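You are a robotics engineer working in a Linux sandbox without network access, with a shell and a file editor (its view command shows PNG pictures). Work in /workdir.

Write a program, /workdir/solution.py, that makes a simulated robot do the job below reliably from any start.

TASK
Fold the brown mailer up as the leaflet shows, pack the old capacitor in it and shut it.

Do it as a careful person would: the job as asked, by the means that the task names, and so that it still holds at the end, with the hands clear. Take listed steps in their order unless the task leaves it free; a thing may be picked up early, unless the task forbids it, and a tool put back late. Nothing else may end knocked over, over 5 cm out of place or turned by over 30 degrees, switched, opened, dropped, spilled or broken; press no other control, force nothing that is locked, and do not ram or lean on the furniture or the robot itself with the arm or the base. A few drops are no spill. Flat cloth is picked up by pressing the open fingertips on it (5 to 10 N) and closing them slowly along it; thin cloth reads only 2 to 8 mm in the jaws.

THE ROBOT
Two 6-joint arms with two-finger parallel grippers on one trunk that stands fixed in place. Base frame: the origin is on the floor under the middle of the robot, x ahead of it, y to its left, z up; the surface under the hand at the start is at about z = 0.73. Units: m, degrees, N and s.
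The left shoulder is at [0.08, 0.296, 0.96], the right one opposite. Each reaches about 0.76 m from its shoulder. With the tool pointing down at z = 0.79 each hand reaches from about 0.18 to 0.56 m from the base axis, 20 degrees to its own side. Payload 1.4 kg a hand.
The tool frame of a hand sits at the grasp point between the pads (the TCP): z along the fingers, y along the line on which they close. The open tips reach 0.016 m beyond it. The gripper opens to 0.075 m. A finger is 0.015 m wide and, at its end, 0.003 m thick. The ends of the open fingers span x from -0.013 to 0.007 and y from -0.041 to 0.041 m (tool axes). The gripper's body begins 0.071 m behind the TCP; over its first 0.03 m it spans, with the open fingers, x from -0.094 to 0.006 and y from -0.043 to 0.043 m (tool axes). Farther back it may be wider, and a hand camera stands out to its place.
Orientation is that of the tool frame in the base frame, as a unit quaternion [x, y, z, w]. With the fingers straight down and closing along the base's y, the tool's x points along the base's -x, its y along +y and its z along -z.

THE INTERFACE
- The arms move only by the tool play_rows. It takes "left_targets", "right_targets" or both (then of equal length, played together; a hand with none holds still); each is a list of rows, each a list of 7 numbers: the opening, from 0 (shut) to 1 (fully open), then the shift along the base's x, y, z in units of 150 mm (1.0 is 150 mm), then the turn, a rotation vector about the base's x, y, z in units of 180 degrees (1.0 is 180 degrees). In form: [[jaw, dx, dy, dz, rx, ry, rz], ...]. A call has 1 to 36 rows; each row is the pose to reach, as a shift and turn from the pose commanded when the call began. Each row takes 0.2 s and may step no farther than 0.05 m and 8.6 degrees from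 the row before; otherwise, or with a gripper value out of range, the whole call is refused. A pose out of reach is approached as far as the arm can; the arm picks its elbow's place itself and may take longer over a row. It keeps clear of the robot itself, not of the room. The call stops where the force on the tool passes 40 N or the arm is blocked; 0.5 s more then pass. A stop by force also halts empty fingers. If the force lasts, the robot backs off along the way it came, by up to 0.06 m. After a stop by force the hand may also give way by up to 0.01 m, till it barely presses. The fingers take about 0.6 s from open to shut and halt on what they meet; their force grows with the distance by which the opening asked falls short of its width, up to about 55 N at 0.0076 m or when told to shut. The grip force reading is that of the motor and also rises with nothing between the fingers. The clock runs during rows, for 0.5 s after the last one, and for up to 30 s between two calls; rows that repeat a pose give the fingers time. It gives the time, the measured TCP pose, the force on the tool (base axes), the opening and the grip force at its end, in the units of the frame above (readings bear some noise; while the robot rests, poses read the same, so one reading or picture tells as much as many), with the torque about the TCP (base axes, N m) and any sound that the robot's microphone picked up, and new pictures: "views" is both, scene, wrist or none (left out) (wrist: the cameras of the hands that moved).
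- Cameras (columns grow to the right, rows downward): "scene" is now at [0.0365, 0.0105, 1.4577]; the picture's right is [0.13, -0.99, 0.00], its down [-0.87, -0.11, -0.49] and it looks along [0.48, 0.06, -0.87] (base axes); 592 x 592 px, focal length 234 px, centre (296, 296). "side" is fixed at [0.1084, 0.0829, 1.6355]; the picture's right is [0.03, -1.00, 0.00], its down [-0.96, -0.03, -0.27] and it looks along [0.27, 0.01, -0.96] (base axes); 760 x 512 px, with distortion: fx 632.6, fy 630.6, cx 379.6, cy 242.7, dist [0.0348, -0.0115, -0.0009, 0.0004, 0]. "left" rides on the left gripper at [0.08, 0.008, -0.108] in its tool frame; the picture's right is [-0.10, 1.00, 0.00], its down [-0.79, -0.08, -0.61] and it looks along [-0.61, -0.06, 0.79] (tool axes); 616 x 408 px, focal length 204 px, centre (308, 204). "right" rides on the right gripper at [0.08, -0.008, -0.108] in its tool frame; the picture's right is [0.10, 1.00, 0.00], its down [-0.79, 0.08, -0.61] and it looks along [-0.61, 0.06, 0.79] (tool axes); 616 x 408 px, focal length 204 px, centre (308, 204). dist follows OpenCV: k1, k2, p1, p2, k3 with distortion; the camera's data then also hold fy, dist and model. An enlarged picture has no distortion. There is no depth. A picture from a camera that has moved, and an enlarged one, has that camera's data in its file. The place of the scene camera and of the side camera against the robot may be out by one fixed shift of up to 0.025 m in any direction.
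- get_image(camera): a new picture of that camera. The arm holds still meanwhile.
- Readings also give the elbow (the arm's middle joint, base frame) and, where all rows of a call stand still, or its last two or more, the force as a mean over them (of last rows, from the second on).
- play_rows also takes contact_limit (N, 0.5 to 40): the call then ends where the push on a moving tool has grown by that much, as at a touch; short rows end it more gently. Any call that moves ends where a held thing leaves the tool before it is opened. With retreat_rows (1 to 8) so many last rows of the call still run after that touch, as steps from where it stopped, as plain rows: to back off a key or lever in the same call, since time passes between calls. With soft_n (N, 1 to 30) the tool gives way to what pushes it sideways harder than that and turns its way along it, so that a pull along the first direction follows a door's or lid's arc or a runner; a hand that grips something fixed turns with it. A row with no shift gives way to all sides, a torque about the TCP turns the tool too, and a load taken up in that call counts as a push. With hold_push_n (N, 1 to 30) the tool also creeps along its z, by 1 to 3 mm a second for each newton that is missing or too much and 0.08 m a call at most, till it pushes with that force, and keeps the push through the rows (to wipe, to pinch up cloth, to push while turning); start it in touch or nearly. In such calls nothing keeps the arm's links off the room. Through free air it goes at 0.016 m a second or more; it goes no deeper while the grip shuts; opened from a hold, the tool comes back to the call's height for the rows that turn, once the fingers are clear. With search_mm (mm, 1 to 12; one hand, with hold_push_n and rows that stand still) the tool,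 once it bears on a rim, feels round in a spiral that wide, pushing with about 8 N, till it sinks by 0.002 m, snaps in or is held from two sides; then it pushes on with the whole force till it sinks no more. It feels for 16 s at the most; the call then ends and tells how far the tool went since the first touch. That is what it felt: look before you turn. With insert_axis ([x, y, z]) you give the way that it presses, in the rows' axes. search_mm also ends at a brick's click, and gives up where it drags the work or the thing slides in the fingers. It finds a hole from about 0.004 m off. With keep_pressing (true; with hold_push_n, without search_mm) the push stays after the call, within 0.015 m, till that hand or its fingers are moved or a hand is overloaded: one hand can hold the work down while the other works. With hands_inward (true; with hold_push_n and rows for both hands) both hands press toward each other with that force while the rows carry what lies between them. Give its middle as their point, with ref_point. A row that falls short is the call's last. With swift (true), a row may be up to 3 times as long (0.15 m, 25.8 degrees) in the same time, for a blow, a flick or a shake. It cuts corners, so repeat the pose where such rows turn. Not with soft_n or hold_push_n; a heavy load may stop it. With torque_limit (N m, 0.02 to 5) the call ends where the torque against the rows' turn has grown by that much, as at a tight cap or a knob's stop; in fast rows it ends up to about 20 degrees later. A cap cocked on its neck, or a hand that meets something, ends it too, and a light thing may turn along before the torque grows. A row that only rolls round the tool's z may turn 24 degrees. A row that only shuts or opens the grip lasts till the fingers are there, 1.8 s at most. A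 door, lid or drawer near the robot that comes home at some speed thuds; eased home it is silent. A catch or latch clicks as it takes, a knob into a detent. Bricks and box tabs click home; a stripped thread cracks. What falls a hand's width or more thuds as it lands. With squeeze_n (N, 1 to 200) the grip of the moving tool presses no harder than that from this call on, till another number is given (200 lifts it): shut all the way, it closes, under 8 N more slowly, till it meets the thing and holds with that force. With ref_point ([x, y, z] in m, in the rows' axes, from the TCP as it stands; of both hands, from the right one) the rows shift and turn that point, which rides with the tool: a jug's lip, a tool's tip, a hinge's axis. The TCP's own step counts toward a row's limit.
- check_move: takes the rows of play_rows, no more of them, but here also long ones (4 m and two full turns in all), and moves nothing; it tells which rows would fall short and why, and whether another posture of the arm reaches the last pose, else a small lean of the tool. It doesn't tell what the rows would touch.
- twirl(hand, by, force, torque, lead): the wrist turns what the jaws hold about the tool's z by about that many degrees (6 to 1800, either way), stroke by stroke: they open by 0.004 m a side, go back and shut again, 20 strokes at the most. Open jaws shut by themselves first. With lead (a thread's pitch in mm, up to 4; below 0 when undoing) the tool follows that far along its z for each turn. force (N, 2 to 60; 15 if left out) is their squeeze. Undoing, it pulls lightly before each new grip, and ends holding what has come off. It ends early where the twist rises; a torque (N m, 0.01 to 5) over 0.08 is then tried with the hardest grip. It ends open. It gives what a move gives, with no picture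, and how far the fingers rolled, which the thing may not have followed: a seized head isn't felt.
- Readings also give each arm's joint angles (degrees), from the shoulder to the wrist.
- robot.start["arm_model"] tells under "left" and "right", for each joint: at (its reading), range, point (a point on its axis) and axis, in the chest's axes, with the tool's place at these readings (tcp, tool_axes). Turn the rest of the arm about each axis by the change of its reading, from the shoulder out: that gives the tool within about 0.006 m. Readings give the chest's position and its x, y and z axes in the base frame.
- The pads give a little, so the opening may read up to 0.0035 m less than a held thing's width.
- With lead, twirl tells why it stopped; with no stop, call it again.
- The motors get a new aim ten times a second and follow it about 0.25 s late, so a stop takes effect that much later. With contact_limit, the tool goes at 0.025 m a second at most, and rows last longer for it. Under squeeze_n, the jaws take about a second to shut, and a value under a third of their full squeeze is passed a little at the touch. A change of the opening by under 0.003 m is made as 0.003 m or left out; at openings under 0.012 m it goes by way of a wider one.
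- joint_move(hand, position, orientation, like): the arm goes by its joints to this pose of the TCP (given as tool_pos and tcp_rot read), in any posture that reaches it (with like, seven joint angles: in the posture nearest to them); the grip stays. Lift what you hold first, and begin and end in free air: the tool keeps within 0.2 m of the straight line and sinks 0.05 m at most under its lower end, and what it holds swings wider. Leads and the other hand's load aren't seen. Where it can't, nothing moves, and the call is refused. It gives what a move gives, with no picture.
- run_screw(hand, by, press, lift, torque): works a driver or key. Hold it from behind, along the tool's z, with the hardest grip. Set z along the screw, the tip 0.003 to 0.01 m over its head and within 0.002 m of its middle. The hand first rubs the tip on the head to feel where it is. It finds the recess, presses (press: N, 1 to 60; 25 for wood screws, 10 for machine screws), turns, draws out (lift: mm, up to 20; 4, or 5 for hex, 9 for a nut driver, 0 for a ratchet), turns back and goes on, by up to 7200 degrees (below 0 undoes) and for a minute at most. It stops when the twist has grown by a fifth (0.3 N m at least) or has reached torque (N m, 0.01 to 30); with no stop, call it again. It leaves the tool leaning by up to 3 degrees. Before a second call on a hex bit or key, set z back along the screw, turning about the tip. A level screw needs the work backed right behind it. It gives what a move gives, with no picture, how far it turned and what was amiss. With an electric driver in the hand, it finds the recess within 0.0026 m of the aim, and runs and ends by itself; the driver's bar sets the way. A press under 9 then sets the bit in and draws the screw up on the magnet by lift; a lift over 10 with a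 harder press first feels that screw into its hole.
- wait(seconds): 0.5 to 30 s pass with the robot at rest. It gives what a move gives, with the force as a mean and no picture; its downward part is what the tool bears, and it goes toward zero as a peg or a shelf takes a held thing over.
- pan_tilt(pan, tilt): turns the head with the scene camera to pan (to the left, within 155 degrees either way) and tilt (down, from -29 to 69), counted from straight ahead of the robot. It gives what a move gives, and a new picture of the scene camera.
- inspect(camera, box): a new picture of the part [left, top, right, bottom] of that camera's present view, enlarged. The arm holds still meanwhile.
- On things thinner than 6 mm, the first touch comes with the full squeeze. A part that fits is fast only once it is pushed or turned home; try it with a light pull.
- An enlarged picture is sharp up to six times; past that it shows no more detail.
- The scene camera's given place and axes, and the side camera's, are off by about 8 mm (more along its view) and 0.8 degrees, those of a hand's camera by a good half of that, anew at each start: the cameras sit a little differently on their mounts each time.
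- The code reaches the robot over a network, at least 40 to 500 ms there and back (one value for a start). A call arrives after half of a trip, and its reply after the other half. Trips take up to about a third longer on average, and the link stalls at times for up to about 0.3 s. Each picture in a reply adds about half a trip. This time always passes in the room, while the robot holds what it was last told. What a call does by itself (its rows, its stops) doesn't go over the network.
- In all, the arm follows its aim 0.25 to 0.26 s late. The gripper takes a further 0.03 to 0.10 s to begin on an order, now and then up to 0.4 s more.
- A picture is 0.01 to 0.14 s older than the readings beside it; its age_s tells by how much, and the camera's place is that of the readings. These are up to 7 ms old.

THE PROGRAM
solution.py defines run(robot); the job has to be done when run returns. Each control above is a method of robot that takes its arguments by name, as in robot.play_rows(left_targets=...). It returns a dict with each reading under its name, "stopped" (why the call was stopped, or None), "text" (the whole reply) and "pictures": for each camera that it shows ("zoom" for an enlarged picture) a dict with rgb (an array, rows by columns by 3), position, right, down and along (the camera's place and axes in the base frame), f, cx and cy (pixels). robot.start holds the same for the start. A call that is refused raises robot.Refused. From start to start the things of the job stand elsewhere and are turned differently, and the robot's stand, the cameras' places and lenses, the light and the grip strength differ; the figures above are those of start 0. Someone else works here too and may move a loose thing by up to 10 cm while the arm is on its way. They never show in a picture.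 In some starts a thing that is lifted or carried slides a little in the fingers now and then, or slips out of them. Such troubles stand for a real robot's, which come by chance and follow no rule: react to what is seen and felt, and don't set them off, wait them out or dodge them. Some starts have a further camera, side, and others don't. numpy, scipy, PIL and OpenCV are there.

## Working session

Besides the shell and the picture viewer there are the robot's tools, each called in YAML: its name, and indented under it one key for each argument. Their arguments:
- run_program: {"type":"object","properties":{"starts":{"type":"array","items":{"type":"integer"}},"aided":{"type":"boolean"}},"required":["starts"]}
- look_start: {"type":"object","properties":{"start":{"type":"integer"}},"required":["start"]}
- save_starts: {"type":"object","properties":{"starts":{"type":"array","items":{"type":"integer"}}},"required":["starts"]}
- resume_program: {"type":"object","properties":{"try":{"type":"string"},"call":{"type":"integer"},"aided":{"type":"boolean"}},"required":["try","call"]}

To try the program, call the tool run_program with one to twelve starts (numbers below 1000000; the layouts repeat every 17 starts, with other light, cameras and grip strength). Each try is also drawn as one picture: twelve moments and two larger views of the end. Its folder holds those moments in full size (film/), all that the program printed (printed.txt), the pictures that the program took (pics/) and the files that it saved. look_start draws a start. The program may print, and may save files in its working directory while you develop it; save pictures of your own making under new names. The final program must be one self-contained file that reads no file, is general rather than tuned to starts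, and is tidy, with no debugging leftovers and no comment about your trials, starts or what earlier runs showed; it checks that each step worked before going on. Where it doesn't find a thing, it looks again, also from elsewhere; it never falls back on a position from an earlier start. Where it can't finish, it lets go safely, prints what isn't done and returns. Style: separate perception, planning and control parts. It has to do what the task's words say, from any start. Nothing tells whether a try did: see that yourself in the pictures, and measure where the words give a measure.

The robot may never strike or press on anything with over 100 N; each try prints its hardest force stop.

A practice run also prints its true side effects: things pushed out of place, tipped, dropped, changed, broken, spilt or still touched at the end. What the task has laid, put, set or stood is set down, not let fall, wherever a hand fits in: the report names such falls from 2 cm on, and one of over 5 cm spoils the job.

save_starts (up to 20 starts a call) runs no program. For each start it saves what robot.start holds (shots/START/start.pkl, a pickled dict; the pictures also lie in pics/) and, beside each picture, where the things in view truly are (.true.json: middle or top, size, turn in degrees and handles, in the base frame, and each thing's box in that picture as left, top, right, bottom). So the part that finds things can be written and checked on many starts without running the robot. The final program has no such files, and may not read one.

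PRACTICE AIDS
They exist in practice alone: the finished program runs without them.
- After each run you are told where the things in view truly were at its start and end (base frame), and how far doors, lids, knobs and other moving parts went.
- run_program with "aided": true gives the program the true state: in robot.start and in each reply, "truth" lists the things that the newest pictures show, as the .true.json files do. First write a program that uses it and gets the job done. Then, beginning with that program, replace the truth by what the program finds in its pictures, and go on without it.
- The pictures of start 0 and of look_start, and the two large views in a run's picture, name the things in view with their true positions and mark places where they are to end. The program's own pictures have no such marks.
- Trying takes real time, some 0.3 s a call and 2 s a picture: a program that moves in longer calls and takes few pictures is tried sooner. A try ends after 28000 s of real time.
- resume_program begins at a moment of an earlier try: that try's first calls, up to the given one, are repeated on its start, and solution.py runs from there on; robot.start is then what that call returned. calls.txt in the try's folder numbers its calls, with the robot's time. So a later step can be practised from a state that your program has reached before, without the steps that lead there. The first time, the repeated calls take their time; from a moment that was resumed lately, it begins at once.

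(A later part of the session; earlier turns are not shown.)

run_program:
  starts: [20,21,22,23,24,25,26,27,28,30,32,34]
  aided: true

```text
start 20: the program ran to its end; ended at 1337 s after 572 calls; force stops 0; side effects: none; picture: runs/077_start20/film.png
truly, at the start (base frame, m): brown mailer middle [0.392, 0.292, 0.731], turned -158.0 degrees; old capacitor middle [0.355, -0.083, 0.746], turned 35.0 degrees; brown mailer inside top [0.393, 0.288, 0.733], turned -158.0 degrees; brown mailer right lid wing middle [0.359, 0.107, 0.731], turned to 0.0 degrees (shut 90.0, open 0.0); brown mailer right back ear middle [0.316, 0.177, 0.731], turned to 0.0 degrees (shut 90.0, open 0.0); brown mailer right inner wall middle [0.229, 0.225, 0.731], turned to -0.0 degrees (shut 90.0, open 0.0); brown mailer right wall top middle [0.255, 0.236, 0.731], turned to -0.0 degrees (shut 90.0, open 0.0); brown mailer right front ear middle [0.257, 0.321, 0.731], turned to -0.0 degrees (shut 90.0, open 0.0); brown mailer lid middle [0.451, 0.146, 0.731], turned to -0.0 degrees (shut 90.0, open 0.0); brown mailer tuck flap middle [0.479, 0.077, 0.731], turned to -0.0 degrees (shut 90.0, open 0.0); brown mailer right outer wall middle [0.282, 0.247, 0.731], turned to -0.0 degrees (shut 90.0, open 0.0); brown mailer back wall middle [0.422, 0.218, 0.731], turned to -0.0 degrees (shut 90.0, open 0.0); brown mailer front wall middle [0.362, 0.365, 0.731], turned to 0.0 degrees (shut 90.0, open 0.0); brown mailer left lid wing middle [0.545, 0.183, 0.731], turned to 0.0 degrees (shut 90.0, open 0.0); brown mailer left front ear middle [0.467, 0.407, 0.731], turned to -0.0 degrees (shut 90.0, open 0.0); brown mailer left outer wall middle [0.502, 0.337, 0.731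], turned to -0.0 degrees (shut 90.0, open 0.0)
truly, at the end (base frame, m): brown mailer middle [0.424, 0.008, 0.731], turned -90.0 degrees; old capacitor middle [0.405, -0.006, 0.749], turned 86.0 degrees; brown mailer inside top [0.428, 0.008, 0.733], turned -90.0 degrees; brown mailer right wall top middle [0.425, -0.082, 0.782], turned to 93.4 degrees (shut 90.0, open 0.0); brown mailer right front ear middle [0.394, -0.083, 0.756], turned to 89.5 degrees (shut 90.0, open 0.0); brown mailer left wall top middle [0.423, 0.098, 0.783], turned to 85.8 degrees (shut 90.0, open 0.0); brown mailer right outer wall middle [0.425, -0.086, 0.757], turned to 89.5 degrees (shut 90.0, open 0.0); brown mailer right lid wing middle [0.425, -0.074, 0.762], turned to 91.2 degrees (shut 90.0, open 0.0); brown mailer right inner wall middle [0.425, -0.079, 0.757], turned to 85.8 degrees (shut 90.0, open 0.0); brown mailer left outer wall middle [0.423, 0.101, 0.757], turned to 89.5 degrees (shut 90.0, open 0.0); brown mailer left front ear middle [0.393, 0.098, 0.756], turned to 89.5 degrees (shut 90.0, open 0.0); brown mailer left inner wall middle [0.424, 0.094, 0.758], turned to 93.4 degrees (shut 90.0, open 0.0); brown mailer right back ear middle [0.455, -0.082, 0.755], turned to 89.5 degrees (shut 90.0, open 0.0); brown mailer left lid wing middle [0.424, 0.088, 0.762], turned to 95.6 degrees (shut 90.0, open 0.0); brown mailer left back ear middle [0.454, 0.098, 0.755], turned to 89.5 degrees (shut 90.0, open 0.0); brown mailer front wall middle [0.37, 0.007, 0.757], turned to 89.3 degrees (shut 90.0, open 0.0)
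truly, parts that move: brown mailer right lid wing turns from 90 (shut) to 0 (open) degrees: 0 at the start, -1.3 to 165.5 on the way, 91.2 at the end; brown mailer right back ear turns from 90 (shut) to 0 (open) degrees: 0 at the start, -51.4 to 152.7 on the way, 89.5 at the end; brown mailer right inner wall turns from 90 (shut) to 0 (open) degrees: -0 at the start, -0 to 128.9 on the way, 85.8 at the end; brown mailer right wall top turns from 90 (shut) to 0 (open) degrees: -0 at the start, -1.1 to 95 on the way, 93.4 at the end; brown mailer right front ear turns from 90 (shut) to 0 (open) degrees: -0 at the start, -51.5 to 164.1 on the way, 89.5 at the end; brown mailer lid turns from 90 (shut) to 0 (open) degrees: -0 at the start, -23.6 to 91.5 on the way, 91.5 at the end; brown mailer tuck flap turns from 90 (shut) to 0 (open) degrees: -0 at the start, -0 to 113.1 on the way, 88 at the end; brown mailer right outer wall turns from 90 (shut) to 0 (open) degrees: -0 at the start, -0.1 to 90.7 on the way, 89.5 at the end
t 1336 real 1925 dict_values([1, 7, 3, 2, 1, 4, 1, 2, 2, 1, 3, 1, 1]) fw=89 bw=89 l=90 tf=87 rfe=90 rbe=90 row=90 rwt=93 riw=86 rlw=91 lfe=90 lbe=90 low=90 lwt=86 liw=93 llw=96

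start 21: the program ran to its end; ended at 1119 s after 586 calls; force stops 1, the hardest at 42 N; side effects: none; picture: runs/077_start21/film.png
truly, at the start (base frame, m): brown mailer middle [0.404, 0.347, 0.731], turned -131.0 degrees; old capacitor middle [0.528, 0.028, 0.746], turned -68.0 degrees; brown mailer inside top [0.407, 0.344, 0.733], turned -131.0 degrees; brown mailer front wall middle [0.344, 0.399, 0.731], turned to 0.0 degrees (shut 90.0, open 0.0); brown mailer right front ear middle [0.27, 0.313, 0.731], turned to -0.0 degrees (shut 90.0, open 0.0); brown mailer right outer wall middle [0.325, 0.258, 0.731], turned to -0.0 degrees (shut 90.0, open 0.0); brown mailer right wall top middle [0.306, 0.236, 0.731], turned to 0.0 degrees (shut 90.0, open 0.0); brown mailer right inner wall middle [0.287, 0.215, 0.731], turned to 0.0 degrees (shut 90.0, open 0.0); brown mailer left front ear middle [0.42, 0.484, 0.731], turned to -0.0 degrees (shut 90.0, open 0.0); brown mailer right back ear middle [0.388, 0.21, 0.731], turned to 0.0 degrees (shut 90.0, open 0.0); brown mailer back wall middle [0.463, 0.295, 0.731], turned to -0.0 degrees (shut 90.0, open 0.0); brown mailer left outer wall middle [0.482, 0.437, 0.731], turned to -0.0 degrees (shut 90.0, open 0.0); brown mailer left wall top middle [0.501, 0.458, 0.731], turned to 0.0 degrees (shut 90.0, open 0.0); brown mailer left back ear middle [0.537, 0.381, 0.731], turned to 0.0 degrees (shut 90.0, open 0.0); brown mailer left inner wall middle [0.52, 0.48, 0.731], turned to 0.0 degrees (shut 90.0, open 0.0); brown mailer right lid wing middle [0.457, 0.167, 0.731], turned to 0.0 degrees (shut 90.0, open 0.0)
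truly, at the end (base frame, m): brown mailer middle [0.415, 0.0, 0.731], turned -85.0 degrees; old capacitor middle [0.327, -0.234, 0.746], turned -30.0 degrees; brown mailer inside top [0.419, 0.0, 0.733], turned -85.0 degrees; brown mailer left inner wall middle [0.404, 0.133, 0.779], turned to 75.4 degrees (shut 90.0, open 0.0); brown mailer left lid wing middle [0.465, 0.105, 0.836], turned to 0.9 degrees (shut 90.0, open 0.0); brown mailer left wall top middle [0.403, 0.142, 0.754], turned to 17.1 degrees (shut 90.0, open 0.0); brown mailer left front ear middle [0.375, 0.091, 0.756], turned to 79.4 degrees (shut 90.0, open 0.0); brown mailer right lid wing middle [0.481, -0.095, 0.836], turned to -0.0 degrees (shut 90.0, open 0.0); brown mailer tuck flap middle [0.469, 0.004, 0.908], turned to 21.4 degrees (shut 90.0, open 0.0); brown mailer right wall top middle [0.422, -0.09, 0.783], turned to 89.7 degrees (shut 90.0, open 0.0); brown mailer left outer wall middle [0.405, 0.116, 0.742], turned to 23.7 degrees (shut 90.0, open 0.0); brown mailer right front ear middle [0.391, -0.093, 0.756], turned to 89.4 degrees (shut 90.0, open 0.0); brown mailer left back ear middle [0.439, 0.096, 0.756], turned to 81.0 degrees (shut 90.0, open 0.0); brown mailer right outer wall middle [0.422, -0.093, 0.757], turned to 89.4 degrees (shut 90.0, open 0.0); brown mailer right inner wall middle [0.422, -0.086, 0.758], turned to 89.5 degrees (shut 90.0, open 0.0); brown mailer lid middle [0.473, 0.005, 0.835], turned to -1.3 degrees (shut 90.0, open 0.0)
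truly, parts that move: brown mailer front wall turns from 90 (shut) to 0 (open) degrees: 0 at the start, 0 to 162.1 on the way, 88.1 at the end; brown mailer right front ear turns from 90 (shut) to 0 (open) degrees: -0 at the start, -78.6 to 161.8 on the way, 89.4 at the end; brown mailer right outer wall turns from 90 (shut) to 0 (open) degrees: -0 at the start, -0.1 to 90.6 on the way, 89.4 at the end; brown mailer right wall top turns from 90 (shut) to 0 (open) degrees: 0 at the start, -1.1 to 91.1 on the way, 89.7 at the end; brown mailer right inner wall turns from 90 (shut) to 0 (open) degrees: 0 at the start, -0.1 to 125.3 on the way, 89.5 at the end; brown mailer left front ear turns from 90 (shut) to 0 (open) degrees: -0 at the start, -78.6 to 157.7 on the way, 79.4 at the end; brown mailer right back ear turns from 90 (shut) to 0 (open) degrees: 0 at the start, -40.1 to 154 on the way, 89.4 at the end; brown mailer back wall turns from 90 (shut) to 0 (open) degrees: -0 at the start, -0.3 to 152.6 on the way, 88.1 at the end
Not done: raising the sides
t 1118 real 1609 dict_values([1, 9, 4, 3, 1, 4, 1, 5, 2]) fw=92 bw=88 l=-1 tf=21 rfe=89 rbe=88 row=89 rwt=90 riw=90 rlw=-0 lfe=79 lbe=81 low=24 lwt=17 liw=75 llw=1

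start 22: the program ran to its end; ended at 1138 s after 574 calls; force stops 0; side effects: none; picture: runs/077_start22/film.png
truly, at the start (base frame, m): brown mailer middle [0.504, 0.256, 0.731], turned -103.0 degrees; old capacitor middle [0.443, 0.006, 0.746], turned -22.0 degrees; brown mailer inside top [0.508, 0.255, 0.733], turned -103.0 degrees; brown mailer front wall middle [0.426, 0.273, 0.731], turned to 0.0 degrees (shut 90.0, open 0.0); brown mailer right front ear middle [0.402, 0.163, 0.731], turned to -0.0 degrees (shut 90.0, open 0.0); brown mailer left front ear middle [0.453, 0.384, 0.731], turned to -0.0 degrees (shut 90.0, open 0.0); brown mailer right outer wall middle [0.477, 0.14, 0.731], turned to -0.0 degrees (shut 90.0, open 0.0); brown mailer right wall top middle [0.471, 0.112, 0.731], turned to 0.0 degrees (shut 90.0, open 0.0); brown mailer left outer wall middle [0.53, 0.372, 0.731], turned to -0.0 degrees (shut 90.0, open 0.0); brown mailer right inner wall middle [0.465, 0.084, 0.731], turned to 0.0 degrees (shut 90.0, open 0.0); brown mailer left wall top middle [0.536, 0.4, 0.731], turned to 0.0 degrees (shut 90.0, open 0.0); brown mailer left inner wall middle [0.543, 0.428, 0.731], turned to 0.0 degrees (shut 90.0, open 0.0); brown mailer back wall middle [0.581, 0.238, 0.731], turned to -0.0 degrees (shut 90.0, open 0.0); brown mailer right back ear middle [0.555, 0.128, 0.731], turned to 0.0 degrees (shut 90.0, open 0.0); brown mailer left back ear middle [0.605, 0.349, 0.731], turned to 0.0 degrees (shut 90.0, open 0.0)
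truly, at the end (base frame, m): brown mailer middle [0.433, 0.027, 0.731], turned -97.0 degrees; old capacitor middle [0.447, 0.018, 0.749], turned 82.0 degrees; brown mailer inside top [0.437, 0.026, 0.733], turned -97.0 degrees; brown mailer right wall top middle [0.421, -0.063, 0.782], turned to 89.3 degrees (shut 90.0, open 0.0); brown mailer right front ear middle [0.391, -0.059, 0.756], turned to 89.5 degrees (shut 90.0, open 0.0); brown mailer right outer wall middle [0.421, -0.066, 0.757], turned to 89.4 degrees (shut 90.0, open 0.0); brown mailer right inner wall middle [0.422, -0.059, 0.757], turned to 89.9 degrees (shut 90.0, open 0.0); brown mailer right lid wing middle [0.422, -0.055, 0.762], turned to 88.7 degrees (shut 90.0, open 0.0); brown mailer right back ear middle [0.451, -0.067, 0.755], turned to 89.5 degrees (shut 90.0, open 0.0); brown mailer left wall top middle [0.444, 0.116, 0.782], turned to 91.5 degrees (shut 90.0, open 0.0); brown mailer left front ear middle [0.414, 0.12, 0.756], turned to 89.5 degrees (shut 90.0, open 0.0); brown mailer left outer wall middle [0.445, 0.119, 0.757], turned to 89.4 degrees (shut 90.0, open 0.0); brown mailer left lid wing middle [0.443, 0.107, 0.762], turned to 92.2 degrees (shut 90.0, open 0.0); brown mailer left inner wall middle [0.444, 0.112, 0.757], turned to 87.7 degrees (shut 90.0, open 0.0); brown mailer left back ear middle [0.474, 0.112, 0.755], turned to 89.5 degrees (shut 90.0, open 0.0); brown mailer lid middle [0.433, 0.026, 0.78], turned to 91.5 degrees (shut 90.0, open 0.0)
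truly, parts that move: brown mailer front wall turns from 90 (shut) to 0 (open) degrees: 0 at the start, 0 to 161.2 on the way, 89.3 at the end; brown mailer right front ear turns from 90 (shut) to 0 (open) degrees: -0 at the start, -78.7 to 160.2 on the way, 89.5 at the end; brown mailer left front ear turns from 90 (shut) to 0 (open) degrees: -0 at the start, -78.7 to 161.1 on the way, 89.5 at the end; brown mailer right outer wall turns from 90 (shut) to 0 (open) degrees: -0 at the start, -0.1 to 90.6 on the way, 89.4 at the end; brown mailer right wall top turns from 90 (shut) to 0 (open) degrees: 0 at the start, -1.1 to 90.8 on the way, 89.3 at the end; brown mailer left outer wall turns from 90 (shut) to 0 (open) degrees: -0 at the start, -0.1 to 90.7 on the way, 89.4 at the end; brown mailer right inner wall turns from 90 (shut) to 0 (open) degrees: 0 at the start, 0 to 128.7 on the way, 89.9 at the end; brown mailer left wall top turns from 90 (shut) to 0 (open) degrees: 0 at the start, -1 to 93 on the way, 91.5 at the end
t 1138 real 1732 dict_values([1, 4, 4, 5, 1, 4, 2, 2, 1, 4, 1, 1]) fw=90 bw=92 l=92 tf=87 rfe=90 rbe=90 row=89 rwt=89 riw=90 rlw=89 lfe=90 lbe=90 low=89 lwt=92 liw=88 llw=92

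start 23: the program ran to its end; ended at 1332 s after 591 calls; force stops 0; side effects: none; picture: runs/077_start23/film.png
truly, at the start (base frame, m): brown mailer middle [0.433, 0.17, 0.731], turned -62.0 degrees; old capacitor middle [0.556, -0.157, 0.746], turned -155.0 degrees; brown mailer inside top [0.437, 0.172, 0.733], turned -62.0 degrees; brown mailer left outer wall middle [0.377, 0.275, 0.731], turned to -0.0 degrees (shut 90.0, open 0.0); brown mailer left front ear middle [0.311, 0.232, 0.731], turned to -0.0 degrees (shut 90.0, open 0.0); brown mailer left wall top middle [0.363, 0.3, 0.731], turned to 0.0 degrees (shut 90.0, open 0.0); brown mailer front wall middle [0.364, 0.132, 0.731], turned to 0.0 degrees (shut 90.0, open 0.0); brown mailer left inner wall middle [0.35, 0.325, 0.731], turned to 0.0 degrees (shut 90.0, open 0.0); brown mailer left back ear middle [0.448, 0.307, 0.731], turned to 0.0 degrees (shut 90.0, open 0.0); brown mailer back wall middle [0.504, 0.208, 0.731], turned to -0.0 degrees (shut 90.0, open 0.0); brown mailer left lid wing middle [0.525, 0.333, 0.731], turned to 0.0 degrees (shut 90.0, open 0.0); brown mailer lid middle [0.572, 0.245, 0.731], turned to -0.0 degrees (shut 90.0, open 0.0); brown mailer right outer wall middle [0.49, 0.065, 0.731], turned to -0.0 degrees (shut 90.0, open 0.0); brown mailer right front ear middle [0.418, 0.033, 0.731], turned to -0.0 degrees (shut 90.0, open 0.0); brown mailer right back ear middle [0.556, 0.107, 0.731], turned to 0.0 degrees (shut 90.0, open 0.0); brown mailer right wall top middle [0.504, 0.04, 0.731], turned to 0.0 degrees (shut 90.0, open 0.0)
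truly, at the end (base frame, m): brown mailer middle [0.434, 0.008, 0.731], turned -94.0 degrees; old capacitor middle [0.428, -0.001, 0.749], turned -96.0 degrees; brown mailer inside top [0.438, 0.008, 0.733], turned -94.0 degrees; brown mailer right wall top middle [0.427, -0.082, 0.782], turned to 93.5 degrees (shut 90.0, open 0.0); brown mailer right front ear middle [0.396, -0.08, 0.756], turned to 89.5 degrees (shut 90.0, open 0.0); brown mailer left wall top middle [0.441, 0.098, 0.782], turned to 90.4 degrees (shut 90.0, open 0.0); brown mailer right outer wall middle [0.427, -0.085, 0.757], turned to 89.5 degrees (shut 90.0, open 0.0); brown mailer right lid wing middle [0.428, -0.073, 0.762], turned to 91.0 degrees (shut 90.0, open 0.0); brown mailer right inner wall middle [0.427, -0.078, 0.757], turned to 85.7 degrees (shut 90.0, open 0.0); brown mailer left front ear middle [0.41, 0.1, 0.756], turned to 89.5 degrees (shut 90.0, open 0.0); brown mailer left outer wall middle [0.441, 0.101, 0.757], turned to 89.4 degrees (shut 90.0, open 0.0); brown mailer left inner wall middle [0.44, 0.094, 0.757], turned to 88.8 degrees (shut 90.0, open 0.0); brown mailer left lid wing middle [0.44, 0.088, 0.762], turned to 95.5 degrees (shut 90.0, open 0.0); brown mailer right back ear middle [0.457, -0.084, 0.755], turned to 89.5 degrees (shut 90.0, open 0.0); brown mailer left back ear middle [0.471, 0.096, 0.755], turned to 89.5 degrees (shut 90.0, open 0.0); brown mailer front wall middle [0.38, 0.012, 0.757], turned to 89.3 degrees (shut 90.0, open 0.0)
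truly, parts that move: brown mailer left outer wall turns from 90 (shut) to 0 (open) degrees: -0 at the start, -0.1 to 90.7 on the way, 89.4 at the end; brown mailer left front ear turns from 90 (shut) to 0 (open) degrees: -0 at the start, -70.8 to 164.8 on the way, 89.5 at the end; brown mailer left wall top turns from 90 (shut) to 0 (open) degrees: 0 at the start, 0 to 91.8 on the way, 90.4 at the end; brown mailer front wall turns from 90 (shut) to 0 (open) degrees: 0 at the start, 0 to 158.7 on the way, 89.3 at the end; brown mailer left inner wall turns from 90 (shut) to 0 (open) degrees: 0 at the start, -0.2 to 138.8 on the way, 88.8 at the end; brown mailer left back ear turns from 90 (shut) to 0 (open) degrees: 0 at the start, -66.6 to 153.3 on the way, 89.5 at the end; brown mailer back wall turns from 90 (shut) to 0 (open) degrees: -0 at the start, -0 to 160.4 on the way, 91.1 at the end; brown mailer left lid wing turns from 90 (shut) to 0 (open) degrees: 0 at the start, 0 to 166.4 on the way, 95.5 at the end
t 1330 real 1871 dict_values([1, 6, 3, 5, 1, 4, 1, 2, 2, 1, 3, 1, 1]) fw=89 bw=90 l=90 tf=87 rfe=90 rbe=90 row=90 rwt=94 riw=86 rlw=91 lfe=90 lbe=90 low=89 lwt=90 liw=89 llw=96

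start 24: the program ran to its end; ended at 1048 s after 529 calls; force stops 0; side effects: none; picture: runs/077_start24/film.png
truly, at the start (base frame, m): brown mailer middle [0.364, 0.199, 0.731], turned -79.0 degrees; old capacitor middle [0.351, -0.083, 0.746], turned -156.0 degrees; brown mailer inside top [0.367, 0.2, 0.733], turned -79.0 degrees; brown mailer left front ear middle [0.265, 0.296, 0.731], turned to -0.0 degrees (shut 90.0, open 0.0); brown mailer left outer wall middle [0.341, 0.316, 0.731], turned to -0.0 degrees (shut 90.0, open 0.0); brown mailer left wall top middle [0.336, 0.344, 0.731], turned to 0.0 degrees (shut 90.0, open 0.0); brown mailer front wall middle [0.286, 0.184, 0.731], turned to 0.0 degrees (shut 90.0, open 0.0); brown mailer left inner wall middle [0.33, 0.372, 0.731], turned to 0.0 degrees (shut 90.0, open 0.0); brown mailer left back ear middle [0.419, 0.325, 0.731], turned to 0.0 degrees (shut 90.0, open 0.0); brown mailer back wall middle [0.442, 0.214, 0.731], turned to -0.0 degrees (shut 90.0, open 0.0); brown mailer right front ear middle [0.308, 0.073, 0.731], turned to -0.0 degrees (shut 90.0, open 0.0); brown mailer right outer wall middle [0.386, 0.082, 0.731], turned to -0.0 degrees (shut 90.0, open 0.0); brown mailer left lid wing middle [0.501, 0.328, 0.731], turned to 0.0 degrees (shut 90.0, open 0.0); brown mailer lid middle [0.518, 0.229, 0.731], turned to -0.0 degrees (shut 90.0, open 0.0); brown mailer right wall top middle [0.391, 0.054, 0.731], turned to 0.0 degrees (shut 90.0, open 0.0); brown mailer right back ear middle [0.462, 0.103, 0.731], turned to 0.0 degrees (shut 90.0, open 0.0)
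truly, at the end (base frame, m): brown mailer middle [0.4, -0.006, 0.731], turned -85.0 degrees; old capacitor middle [0.403, -0.01, 0.749], turned -86.0 degrees; brown mailer inside top [0.404, -0.006, 0.733], turned -85.0 degrees; brown mailer right lid wing middle [0.454, -0.103, 0.836], turned to 0.3 degrees (shut 90.0, open 0.0); brown mailer left lid wing middle [0.431, 0.096, 0.835], turned to 22.2 degrees (shut 90.0, open 0.0); brown mailer right wall top middle [0.407, -0.096, 0.782], turned to 92.4 degrees (shut 90.0, open 0.0); brown mailer tuck flap middle [0.43, -0.004, 0.906], turned to 16.3 degrees (shut 90.0, open 0.0); brown mailer left wall top middle [0.393, 0.084, 0.783], turned to 80.8 degrees (shut 90.0, open 0.0); brown mailer right front ear middle [0.377, -0.099, 0.756], turned to 89.5 degrees (shut 90.0, open 0.0); brown mailer right outer wall middle [0.407, -0.099, 0.757], turned to 89.5 degrees (shut 90.0, open 0.0); brown mailer left front ear middle [0.362, 0.081, 0.756], turned to 89.5 degrees (shut 90.0, open 0.0); brown mailer right inner wall middle [0.407, -0.092, 0.757], turned to 86.8 degrees (shut 90.0, open 0.0); brown mailer left outer wall middle [0.392, 0.087, 0.757], turned to 89.5 degrees (shut 90.0, open 0.0); brown mailer right back ear middle [0.437, -0.094, 0.755], turned to 89.5 degrees (shut 90.0, open 0.0); brown mailer left inner wall middle [0.393, 0.08, 0.758], turned to 98.3 degrees (shut 90.0, open 0.0); brown mailer left back ear middle [0.423, 0.086, 0.755], turned to 89.5 degrees (shut 90.0, open 0.0)
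truly, parts that move: brown mailer left front ear turns from 90 (shut) to 0 (open) degrees: -0 at the start, -78.5 to 159.7 on the way, 89.5 at the end; brown mailer left outer wall turns from 90 (shut) to 0 (open) degrees: -0 at the start, -0.1 to 90.7 on the way, 89.5 at the end; brown mailer left wall top turns from 90 (shut) to 0 (open) degrees: 0 at the start, -0.8 to 82.3 on the way, 80.8 at the end; brown mailer front wall turns from 90 (shut) to 0 (open) degrees: 0 at the start, 0 to 163 on the way, 89.5 at the end; brown mailer left inner wall turns from 90 (shut) to 0 (open) degrees: 0 at the start, 0 to 139.3 on the way, 98.3 at the end; brown mailer left back ear turns from 90 (shut) to 0 (open) degrees: 0 at the start, -39.1 to 151.2 on the way, 89.5 at the end; brown mailer back wall turns from 90 (shut) to 0 (open) degrees: -0 at the start, -0 to 152.4 on the way, 90.7 at the end; brown mailer right front ear turns from 90 (shut) to 0 (open) degrees: -0 at the start, -78.5 to 158.8 on the way, 89.5 at the end
Not done: folding the wings
t 1047 real 1563 dict_values([1, 4, 3, 4, 1, 4, 2, 2, 1, 6]) fw=90 bw=88 l=0 tf=16 rfe=90 rbe=90 row=90 rwt=92 riw=87 rlw=0 lfe=90 lbe=90 low=90 lwt=81 liw=98 llw=22

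start 25: the program ran to its end; ended at 1091 s after 516 calls; force stops 0; side effects: none; picture: runs/077_start25/film.png
truly, at the start (base frame, m): brown mailer middle [0.457, 0.095, 0.731], turned -52.0 degrees; old capacitor middle [0.424, -0.223, 0.746], turned -31.0 degrees; brown mailer inside top [0.46, 0.097, 0.733], turned -52.0 degrees; brown mailer left front ear middle [0.325, 0.136, 0.731], turned to -0.0 degrees (shut 90.0, open 0.0); brown mailer left wall top middle [0.366, 0.211, 0.731], turned to 0.0 degrees (shut 90.0, open 0.0); brown mailer left inner wall middle [0.348, 0.234, 0.731], turned to 0.0 degrees (shut 90.0, open 0.0); brown mailer left outer wall middle [0.383, 0.189, 0.731], turned to -0.0 degrees (shut 90.0, open 0.0); brown mailer front wall middle [0.394, 0.046, 0.731], turned to 0.0 degrees (shut 90.0, open 0.0); brown mailer left back ear middle [0.449, 0.232, 0.731], turned to 0.0 degrees (shut 90.0, open 0.0); brown mailer back wall middle [0.519, 0.144, 0.731], turned to -0.0 degrees (shut 90.0, open 0.0); brown mailer left lid wing middle [0.52, 0.271, 0.731], turned to 0.0 degrees (shut 90.0, open 0.0); brown mailer right front ear middle [0.465, -0.043, 0.731], turned to -0.0 degrees (shut 90.0, open 0.0); brown mailer right outer wall middle [0.53, 0.001, 0.731], turned to -0.0 degrees (shut 90.0, open 0.0); brown mailer lid middle [0.581, 0.192, 0.731], turned to -0.0 degrees (shut 90.0, open 0.0); brown mailer right wall top middle [0.548, -0.022, 0.731], turned to 0.0 degrees (shut 90.0, open 0.0); brown mailer right back ear middle [0.588, 0.053, 0.731], turned to 0.0 degrees (shut 90.0, open 0.0)
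truly, at the end (base frame, m): brown mailer middle [0.388, -0.008, 0.731], turned -92.0 degrees; old capacitor middle [0.388, -0.001, 0.749], turned 95.0 degrees; brown mailer inside top [0.392, -0.008, 0.733], turned -92.0 degrees; brown mailer left wall top middle [0.391, 0.082, 0.782], turned to 91.7 degrees (shut 90.0, open 0.0); brown mailer right wall top middle [0.385, -0.098, 0.782], turned to 93.5 degrees (shut 90.0, open 0.0); brown mailer left outer wall middle [0.391, 0.085, 0.757], turned to 89.4 degrees (shut 90.0, open 0.0); brown mailer left lid wing middle [0.391, 0.074, 0.762], turned to 88.7 degrees (shut 90.0, open 0.0); brown mailer left inner wall middle [0.391, 0.078, 0.757], turned to 87.5 degrees (shut 90.0, open 0.0); brown mailer left front ear middle [0.36, 0.083, 0.756], turned to 89.5 degrees (shut 90.0, open 0.0); brown mailer right outer wall middle [0.385, -0.102, 0.757], turned to 89.5 degrees (shut 90.0, open 0.0); brown mailer left back ear middle [0.421, 0.081, 0.755], turned to 89.5 degrees (shut 90.0, open 0.0); brown mailer right lid wing middle [0.385, -0.091, 0.762], turned to 88.7 degrees (shut 90.0, open 0.0); brown mailer right front ear middle [0.354, -0.097, 0.756], turned to 89.5 degrees (shut 90.0, open 0.0); brown mailer right inner wall middle [0.385, -0.095, 0.757], turned to 85.7 degrees (shut 90.0, open 0.0); brown mailer right back ear middle [0.415, -0.099, 0.755], turned to 89.5 degrees (shut 90.0, open 0.0); brown mailer lid middle [0.389, -0.008, 0.78], turned to 91.5 degrees (shut 90.0, open 0.0)
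truly, parts that move: brown mailer left front ear turns from 90 (shut) to 0 (open) degrees: -0 at the start, -66.8 to 159.6 on the way, 89.5 at the end; brown mailer left wall top turns from 90 (shut) to 0 (open) degrees: 0 at the start, 0 to 93 on the way, 91.7 at the end; brown mailer left inner wall turns from 90 (shut) to 0 (open) degrees: 0 at the start, 0 to 139 on the way, 87.5 at the end; brown mailer left outer wall turns from 90 (shut) to 0 (open) degrees: -0 at the start, -0.1 to 90.7 on the way, 89.4 at the end; brown mailer front wall turns from 90 (shut) to 0 (open) degrees: 0 at the start, 0 to 160.8 on the way, 89.3 at the end; brown mailer left back ear turns from 90 (shut) to 0 (open) degrees: 0 at the start, -50.1 to 155.1 on the way, 89.5 at the end; brown mailer back wall turns from 90 (shut) to 0 (open) degrees: -0 at the start, -0 to 155.4 on the way, 91.1 at the end; brown mailer left lid wing turns from 90 (shut) to 0 (open) degrees: 0 at the start, 0 to 167.2 on the way, 88.7 at the end
t 1090 real 1584 dict_values([1, 4, 3, 4, 1, 4, 1, 2, 2, 1, 2, 1, 1]) fw=89 bw=91 l=92 tf=87 rfe=90 rbe=90 row=90 rwt=94 riw=86 rlw=89 lfe=90 lbe=90 low=89 lwt=92 liw=88 llw=89

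start 26: the program ran to its end; ended at 1221 s after 599 calls; force stops 0; side effects: none; picture: runs/077_start26/film.png
truly, at the start (base frame, m): brown mailer middle [0.425, 0.099, 0.731], turned -16.0 degrees; old capacitor middle [0.396, -0.156, 0.746], turned 105.0 degrees; brown mailer inside top [0.426, 0.103, 0.733], turned -16.0 degrees; brown mailer front wall middle [0.403, 0.023, 0.731], turned to 0.0 degrees (shut 90.0, open 0.0); brown mailer left wall top middle [0.282, 0.139, 0.731], turned to 0.0 degrees (shut 90.0, open 0.0); brown mailer left front ear middle [0.294, 0.055, 0.731], turned to -0.0 degrees (shut 90.0, open 0.0); brown mailer left outer wall middle [0.31, 0.131, 0.731], turned to -0.0 degrees (shut 90.0, open 0.0); brown mailer left inner wall middle [0.255, 0.147, 0.731], turned to 0.0 degrees (shut 90.0, open 0.0); brown mailer left back ear middle [0.337, 0.205, 0.731], turned to 0.0 degrees (shut 90.0, open 0.0); brown mailer right front ear middle [0.513, -0.006, 0.731], turned to -0.0 degrees (shut 90.0, open 0.0); brown mailer left lid wing middle [0.371, 0.279, 0.731], turned to 0.0 degrees (shut 90.0, open 0.0); brown mailer back wall middle [0.446, 0.176, 0.731], turned to -0.0 degrees (shut 90.0, open 0.0); brown mailer lid middle [0.467, 0.251, 0.731], turned to -0.0 degrees (shut 90.0, open 0.0); brown mailer right outer wall middle [0.539, 0.067, 0.731], turned to -0.0 degrees (shut 90.0, open 0.0); brown mailer right wall top middle [0.567, 0.06, 0.731], turned to 0.0 degrees (shut 90.0, open 0.0); brown mailer tuck flap middle [0.487, 0.322, 0.731], turned to -0.0 degrees (shut 90.0, open 0.0)
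truly, at the end (base frame, m): brown mailer middle [0.402, -0.009, 0.731], turned -92.0 degrees; old capacitor middle [0.405, -0.013, 0.749], turned -96.0 degrees; brown mailer inside top [0.406, -0.009, 0.733], turned -92.0 degrees; brown mailer right wall top middle [0.398, -0.099, 0.782], turned to 93.3 degrees (shut 90.0, open 0.0); brown mailer left wall top middle [0.405, 0.081, 0.783], turned to 81.8 degrees (shut 90.0, open 0.0); brown mailer right outer wall middle [0.397, -0.102, 0.757], turned to 89.5 degrees (shut 90.0, open 0.0); brown mailer right front ear middle [0.367, -0.098, 0.756], turned to 89.5 degrees (shut 90.0, open 0.0); brown mailer right lid wing middle [0.398, -0.091, 0.762], turned to 89.1 degrees (shut 90.0, open 0.0); brown mailer right inner wall middle [0.398, -0.095, 0.757], turned to 85.9 degrees (shut 90.0, open 0.0); brown mailer left front ear middle [0.375, 0.082, 0.756], turned to 89.5 degrees (shut 90.0, open 0.0); brown mailer right back ear middle [0.428, -0.1, 0.755], turned to 89.5 degrees (shut 90.0, open 0.0); brown mailer left outer wall middle [0.406, 0.084, 0.757], turned to 89.5 degrees (shut 90.0, open 0.0); brown mailer left inner wall middle [0.405, 0.077, 0.758], turned to 97.4 degrees (shut 90.0, open 0.0); brown mailer left lid wing middle [0.405, 0.073, 0.762], turned to 88.8 degrees (shut 90.0, open 0.0); brown mailer left back ear middle [0.435, 0.08, 0.755], turned to 89.5 degrees (shut 90.0, open 0.0); brown mailer lid middle [0.402, -0.009, 0.78], turned to 91.5 degrees (shut 90.0, open 0.0)
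truly, parts that move: brown mailer front wall turns from 90 (shut) to 0 (open) degrees: 0 at the start, 0 to 151.5 on the way, 89.3 at the end; brown mailer left wall top turns from 90 (shut) to 0 (open) degrees: 0 at the start, 0 to 83.2 on the way, 81.8 at the end; brown mailer left front ear turns from 90 (shut) to 0 (open) degrees: -0 at the start, -37.2 to 158.2 on the way, 89.5 at the end; brown mailer left outer wall turns from 90 (shut) to 0 (open) degrees: -0 at the start, -0.7 to 90.7 on the way, 89.5 at the end; brown mailer left inner wall turns from 90 (shut) to 0 (open) degrees: 0 at the start, 0 to 137 on the way, 97.4 at the end; brown mailer left back ear turns from 90 (shut) to 0 (open) degrees: 0 at the start, -35.5 to 154.1 on the way, 89.5 at the end; brown mailer right front ear turns from 90 (shut) to 0 (open) degrees: -0 at the start, -37.2 to 160.1 on the way, 89.5 at the end; brown mailer left lid wing turns from 90 (shut) to 0 (open) degrees: 0 at the start, 0 to 164.4 on the way, 88.8 at the end
t 1220 real 1758 dict_values([1, 11, 3, 4, 1, 4, 2, 2, 1, 2, 1, 1]) fw=87 bw=91 l=92 tf=87 rfe=90 rbe=90 row=90 rwt=93 riw=86 rlw=89 lfe=90 lbe=90 low=90 lwt=82 liw=97 llw=89

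start 27: the program ran to its end; ended at 1124 s after 554 calls; force stops 0; side effects: none; picture: runs/077_start27/film.png
truly, at the start (base frame, m): brown mailer middle [0.465, 0.164, 0.731], turned -117.0 degrees; old capacitor middle [0.478, -0.145, 0.746], turned -58.0 degrees; brown mailer inside top [0.468, 0.162, 0.733], turned -117.0 degrees; brown mailer front wall middle [0.394, 0.2, 0.731], turned to 0.0 degrees (shut 90.0, open 0.0); brown mailer left front ear middle [0.447, 0.3, 0.731], turned to -0.0 degrees (shut 90.0, open 0.0); brown mailer left outer wall middle [0.519, 0.27, 0.731], turned to -0.0 degrees (shut 90.0, open 0.0); brown mailer right front ear middle [0.343, 0.099, 0.731], turned to -0.0 degrees (shut 90.0, open 0.0); brown mailer left wall top middle [0.533, 0.295, 0.731], turned to 0.0 degrees (shut 90.0, open 0.0); brown mailer right outer wall middle [0.41, 0.058, 0.731], turned to -0.0 degrees (shut 90.0, open 0.0); brown mailer back wall middle [0.535, 0.127, 0.731], turned to -0.0 degrees (shut 90.0, open 0.0); brown mailer left inner wall middle [0.546, 0.32, 0.731], turned to 0.0 degrees (shut 90.0, open 0.0); brown mailer left back ear middle [0.586, 0.229, 0.731], turned to 0.0 degrees (shut 90.0, open 0.0); brown mailer right wall top middle [0.397, 0.032, 0.731], turned to 0.0 degrees (shut 90.0, open 0.0); brown mailer right back ear middle [0.482, 0.027, 0.731], turned to 0.0 degrees (shut 90.0, open 0.0); brown mailer right inner wall middle [0.384, 0.007, 0.731], turned to 0.0 degrees (shut 90.0, open 0.0); brown mailer lid middle [0.605, 0.091, 0.731], turned to -0.0 degrees (shut 90.0, open 0.0)
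truly, at the end (base frame, m): brown mailer middle [0.451, -0.02, 0.731], turned -86.0 degrees; old capacitor middle [0.449, -0.005, 0.749], turned 90.0 degrees; brown mailer inside top [0.455, -0.02, 0.733], turned -86.0 degrees; brown mailer tuck flap middle [0.436, -0.022, 0.886], turned to 31.0 degrees (shut 90.0, open 0.0); brown mailer right lid wing middle [0.468, -0.099, 0.821], turned to 97.0 degrees (shut 90.0, open 0.0); brown mailer left lid wing middle [0.457, 0.063, 0.821], turned to 86.2 degrees (shut 90.0, open 0.0); brown mailer right wall top middle [0.457, -0.11, 0.782], turned to 90.8 degrees (shut 90.0, open 0.0); brown mailer right front ear middle [0.426, -0.112, 0.756], turned to 89.5 degrees (shut 90.0, open 0.0); brown mailer right outer wall middle [0.457, -0.114, 0.757], turned to 89.4 degrees (shut 90.0, open 0.0); brown mailer right inner wall middle [0.457, -0.107, 0.757], turned to 88.4 degrees (shut 90.0, open 0.0); brown mailer left wall top middle [0.445, 0.07, 0.783], turned to 88.9 degrees (shut 90.0, open 0.0); brown mailer right back ear middle [0.487, -0.108, 0.755], turned to 89.5 degrees (shut 90.0, open 0.0); brown mailer lid middle [0.479, -0.018, 0.829], turned to 26.3 degrees (shut 90.0, open 0.0); brown mailer left front ear middle [0.414, 0.068, 0.756], turned to 89.5 degrees (shut 90.0, open 0.0); brown mailer left outer wall middle [0.445, 0.073, 0.757], turned to 89.4 degrees (shut 90.0, open 0.0); brown mailer left inner wall middle [0.445, 0.066, 0.758], turned to 90.3 degrees (shut 90.0, open 0.0)
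truly, parts that move: brown mailer front wall turns from 90 (shut) to 0 (open) degrees: 0 at the start, 0 to 160.7 on the way, 89.6 at the end; brown mailer left front ear turns from 90 (shut) to 0 (open) degrees: -0 at the start, -76.9 to 162.5 on the way, 89.5 at the end; brown mailer left outer wall turns from 90 (shut) to 0 (open) degrees: -0 at the start, -0 to 90.7 on the way, 89.4 at the end; brown mailer right front ear turns from 90 (shut) to 0 (open) degrees: -0 at the start, -76.9 to 161.3 on the way, 89.5 at the end; brown mailer left wall top turns from 90 (shut) to 0 (open) degrees: 0 at the start, -1.4 to 90.1 on the way, 88.9 at the end; brown mailer right outer wall turns from 90 (shut) to 0 (open) degrees: -0 at the start, -0.1 to 90.9 on the way, 89.4 at the end; brown mailer back wall turns from 90 (shut) to 0 (open) degrees: -0 at the start, -0 to 154 on the way, 91.4 at the end; brown mailer left inner wall turns from 90 (shut) to 0 (open) degrees: 0 at the start, 0 to 139.8 on the way, 90.3 at the end
Not done: folding the tuck flap
t 1124 real 1693 dict_values([1, 4, 2, 4, 1, 4, 2, 2, 1, 3, 5]) fw=90 bw=91 l=26 tf=31 rfe=90 rbe=90 row=89 rwt=91 riw=88 rlw=97 lfe=90 lbe=90 low=89 lwt=89 liw=90 llw=86

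start 28: the program ran to its end; ended at 1478 s after 761 calls; force stops 1, the hardest at 53 N; side effects: none; picture: runs/077_start28/film.png
truly, at the start (base frame, m): brown mailer middle [0.443, 0.049, 0.731], turned -59.0 degrees; old capacitor middle [0.435, -0.309, 0.746], turned 135.0 degrees; brown mailer inside top [0.447, 0.051, 0.733], turned -59.0 degrees; brown mailer left inner wall middle [0.352, 0.2, 0.731], turned to 0.0 degrees (shut 90.0, open 0.0); brown mailer left wall top middle [0.367, 0.175, 0.731], turned to 0.0 degrees (shut 90.0, open 0.0); brown mailer left outer wall middle [0.382, 0.151, 0.731], turned to -0.0 degrees (shut 90.0, open 0.0); brown mailer left back ear middle [0.452, 0.186, 0.731], turned to 0.0 degrees (shut 90.0, open 0.0); brown mailer left lid wing middle [0.527, 0.217, 0.731], turned to 0.0 degrees (shut 90.0, open 0.0); brown mailer left front ear middle [0.318, 0.106, 0.731], turned to -0.0 degrees (shut 90.0, open 0.0)
truly, at the end (base frame, m): brown mailer middle [0.415, -0.005, 0.731], turned -91.0 degrees; old capacitor middle [0.409, -0.017, 0.749], turned -93.0 degrees; brown mailer inside top [0.419, -0.005, 0.733], turned -91.0 degrees; brown mailer right wall top middle [0.414, -0.095, 0.782], turned to 93.5 degrees (shut 90.0, open 0.0); brown mailer right front ear middle [0.383, -0.094, 0.756], turned to 89.5 degrees (shut 90.0, open 0.0); brown mailer right outer wall middle [0.414, -0.098, 0.757], turned to 89.5 degrees (shut 90.0, open 0.0); brown mailer right lid wing middle [0.414, -0.087, 0.762], turned to 88.7 degrees (shut 90.0, open 0.0); brown mailer right inner wall middle [0.414, -0.091, 0.757], turned to 85.7 degrees (shut 90.0, open 0.0); brown mailer right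 back ear middle [0.444, -0.095, 0.755], turned to 89.5 degrees (shut 90.0, open 0.0); brown mailer left wall top middle [0.415, 0.086, 0.782], turned to 90.8 degrees (shut 90.0, open 0.0); brown mailer lid middle [0.415, -0.005, 0.78], turned to 91.5 degrees (shut 90.0, open 0.0); brown mailer left front ear middle [0.385, 0.086, 0.756], turned to 89.5 degrees (shut 90.0, open 0.0); brown mailer left outer wall middle [0.416, 0.089, 0.757], turned to 89.4 degrees (shut 90.0, open 0.0); brown mailer front wall middle [0.36, -0.004, 0.757], turned to 89.3 degrees (shut 90.0, open 0.0); brown mailer tuck flap middle [0.363, -0.004, 0.756], turned to 87.9 degrees (shut 90.0, open 0.0); brown mailer left lid wing middle [0.416, 0.078, 0.762], turned to 88.7 degrees (shut 90.0, open 0.0)
truly, parts that move: brown mailer left inner wall turns from 90 (shut) to 0 (open) degrees: 0 at the start, 0 to 139.4 on the way, 88.4 at the end; brown mailer left wall top turns from 90 (shut) to 0 (open) degrees: 0 at the start, -1.1 to 92.2 on the way, 90.8 at the end; brown mailer left outer wall turns from 90 (shut) to 0 (open) degrees: -0 at the start, -0.1 to 90.7 on the way, 89.4 at the end; brown mailer left back ear turns from 90 (shut) to 0 (open) degrees: 0 at the start, -45.7 to 153.1 on the way, 89.5 at the end; brown mailer left lid wing turns from 90 (shut) to 0 (open) degrees: 0 at the start, -0.1 to 164.1 on the way, 88.7 at the end; brown mailer left front ear turns from 90 (shut) to 0 (open) degrees: -0 at the start, -31.9 to 160.2 on the way, 89.5 at the end; brown mailer right front ear turns from 90 (shut) to 0 (open) degrees: -0 at the start, -31.9 to 158.5 on the way, 89.5 at the end; brown mailer right inner wall turns from 90 (shut) to 0 (open) degrees: 0 at the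 start, -0.1 to 127.9 on the way, 85.7 at the end
t 1477 real 2364 dict_values([1, 4, 4, 4, 1, 4, 1, 2, 5, 1, 2, 1, 1]) fw=89 bw=91 l=92 tf=88 rfe=90 rbe=90 row=90 rwt=94 riw=86 rlw=89 lfe=90 lbe=90 low=89 lwt=91 liw=88 llw=89

start 30: the program ran to its end; ended at 1126 s after 497 calls; force stops 0; side effects: none; picture: runs/077_start30/film.png
truly, at the start (base frame, m): brown mailer middle [0.447, 0.237, 0.731], turned -133.0 degrees; old capacitor middle [0.562, -0.075, 0.746], turned 139.0 degrees; brown mailer inside top [0.45, 0.234, 0.733], turned -133.0 degrees; brown mailer front wall middle [0.389, 0.291, 0.731], turned to 0.0 degrees (shut 90.0, open 0.0); brown mailer left front ear middle [0.467, 0.373, 0.731], turned to -0.0 degrees (shut 90.0, open 0.0); brown mailer left outer wall middle [0.528, 0.324, 0.731], turned to -0.0 degrees (shut 90.0, open 0.0); brown mailer right front ear middle [0.312, 0.207, 0.731], turned to -0.0 degrees (shut 90.0, open 0.0); brown mailer left wall top middle [0.548, 0.345, 0.731], turned to 0.0 degrees (shut 90.0, open 0.0); brown mailer right outer wall middle [0.366, 0.15, 0.731], turned to -0.0 degrees (shut 90.0, open 0.0); brown mailer left inner wall middle [0.567, 0.366, 0.731], turned to 0.0 degrees (shut 90.0, open 0.0); brown mailer back wall middle [0.505, 0.183, 0.731], turned to -0.0 degrees (shut 90.0, open 0.0); brown mailer left back ear middle [0.581, 0.266, 0.731], turned to 0.0 degrees (shut 90.0, open 0.0); brown mailer right wall top middle [0.346, 0.129, 0.731], turned to 0.0 degrees (shut 90.0, open 0.0); brown mailer right inner wall middle [0.327, 0.108, 0.731], turned to 0.0 degrees (shut 90.0, open 0.0); brown mailer right back ear middle [0.427, 0.101, 0.731], turned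 to 0.0 degrees (shut 90.0, open 0.0); brown mailer lid middle [0.562, 0.129, 0.731], turned to -0.0 degrees (shut 90.0, open 0.0)
truly, at the end (base frame, m): brown mailer middle [0.4, -0.01, 0.731], turned -97.0 degrees; old capacitor middle [0.392, -0.016, 0.749], turned -92.0 degrees; brown mailer inside top [0.404, -0.011, 0.733], turned -97.0 degrees; brown mailer right wall top middle [0.389, -0.1, 0.782], turned to 93.1 degrees (shut 90.0, open 0.0); brown mailer right outer wall middle [0.389, -0.103, 0.757], turned to 89.5 degrees (shut 90.0, open 0.0); brown mailer right front ear middle [0.358, -0.096, 0.756], turned to 89.5 degrees (shut 90.0, open 0.0); brown mailer right inner wall middle [0.389, -0.096, 0.757], turned to 86.1 degrees (shut 90.0, open 0.0); brown mailer right lid wing middle [0.39, -0.091, 0.762], turned to 91.7 degrees (shut 90.0, open 0.0); brown mailer right back ear middle [0.419, -0.103, 0.755], turned to 89.5 degrees (shut 90.0, open 0.0); brown mailer left wall top middle [0.41, 0.079, 0.782], turned to 90.2 degrees (shut 90.0, open 0.0); brown mailer left front ear middle [0.379, 0.083, 0.756], turned to 89.5 degrees (shut 90.0, open 0.0); brown mailer left outer wall middle [0.41, 0.083, 0.757], turned to 89.4 degrees (shut 90.0, open 0.0); brown mailer lid middle [0.4, -0.01, 0.78], turned to 91.5 degrees (shut 90.0, open 0.0); brown mailer left lid wing middle [0.409, 0.071, 0.762], turned to 89.0 degrees (shut 90.0, open 0.0); brown mailer left inner wall middle [0.41, 0.075, 0.757], turned to 89.0 degrees (shut 90.0, open 0.0); brown mailer left back ear middle [0.44, 0.076, 0.755], turned to 89.5 degrees (shut 90.0, open 0.0)
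truly, parts that move: brown mailer front wall turns from 90 (shut) to 0 (open) degrees: 0 at the start, 0 to 155.6 on the way, 89.3 at the end; brown mailer left front ear turns from 90 (shut) to 0 (open) degrees: -0 at the start, -51.4 to 160.4 on the way, 89.5 at the end; brown mailer left outer wall turns from 90 (shut) to 0 (open) degrees: -0 at the start, -0.1 to 90.7 on the way, 89.4 at the end; brown mailer right front ear turns from 90 (shut) to 0 (open) degrees: -0 at the start, -51.4 to 159.1 on the way, 89.5 at the end; brown mailer left wall top turns from 90 (shut) to 0 (open) degrees: 0 at the start, -1.5 to 91.6 on the way, 90.2 at the end; brown mailer right outer wall turns from 90 (shut) to 0 (open) degrees: -0 at the start, -0.1 to 91 on the way, 89.5 at the end; brown mailer left inner wall turns from 90 (shut) to 0 (open) degrees: 0 at the start, 0 to 139.8 on the way, 89 at the end; brown mailer back wall turns from 90 (shut) to 0 (open) degrees: -0 at the start, -0 to 153.4 on the way, 91.1 at the end
t 1125 real 1614 dict_values([1, 5, 3, 2, 1, 4, 2, 2, 1, 2, 1, 1]) fw=88 bw=91 l=92 tf=87 rfe=90 rbe=90 row=90 rwt=93 riw=86 rlw=92 lfe=90 lbe=90 low=89 lwt=90 liw=89 llw=89

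start 32: the program ran to its end; ended at 1403 s after 658 calls; force stops 1, the hardest at 57 N; side effects: none; picture: runs/077_start32/film.png
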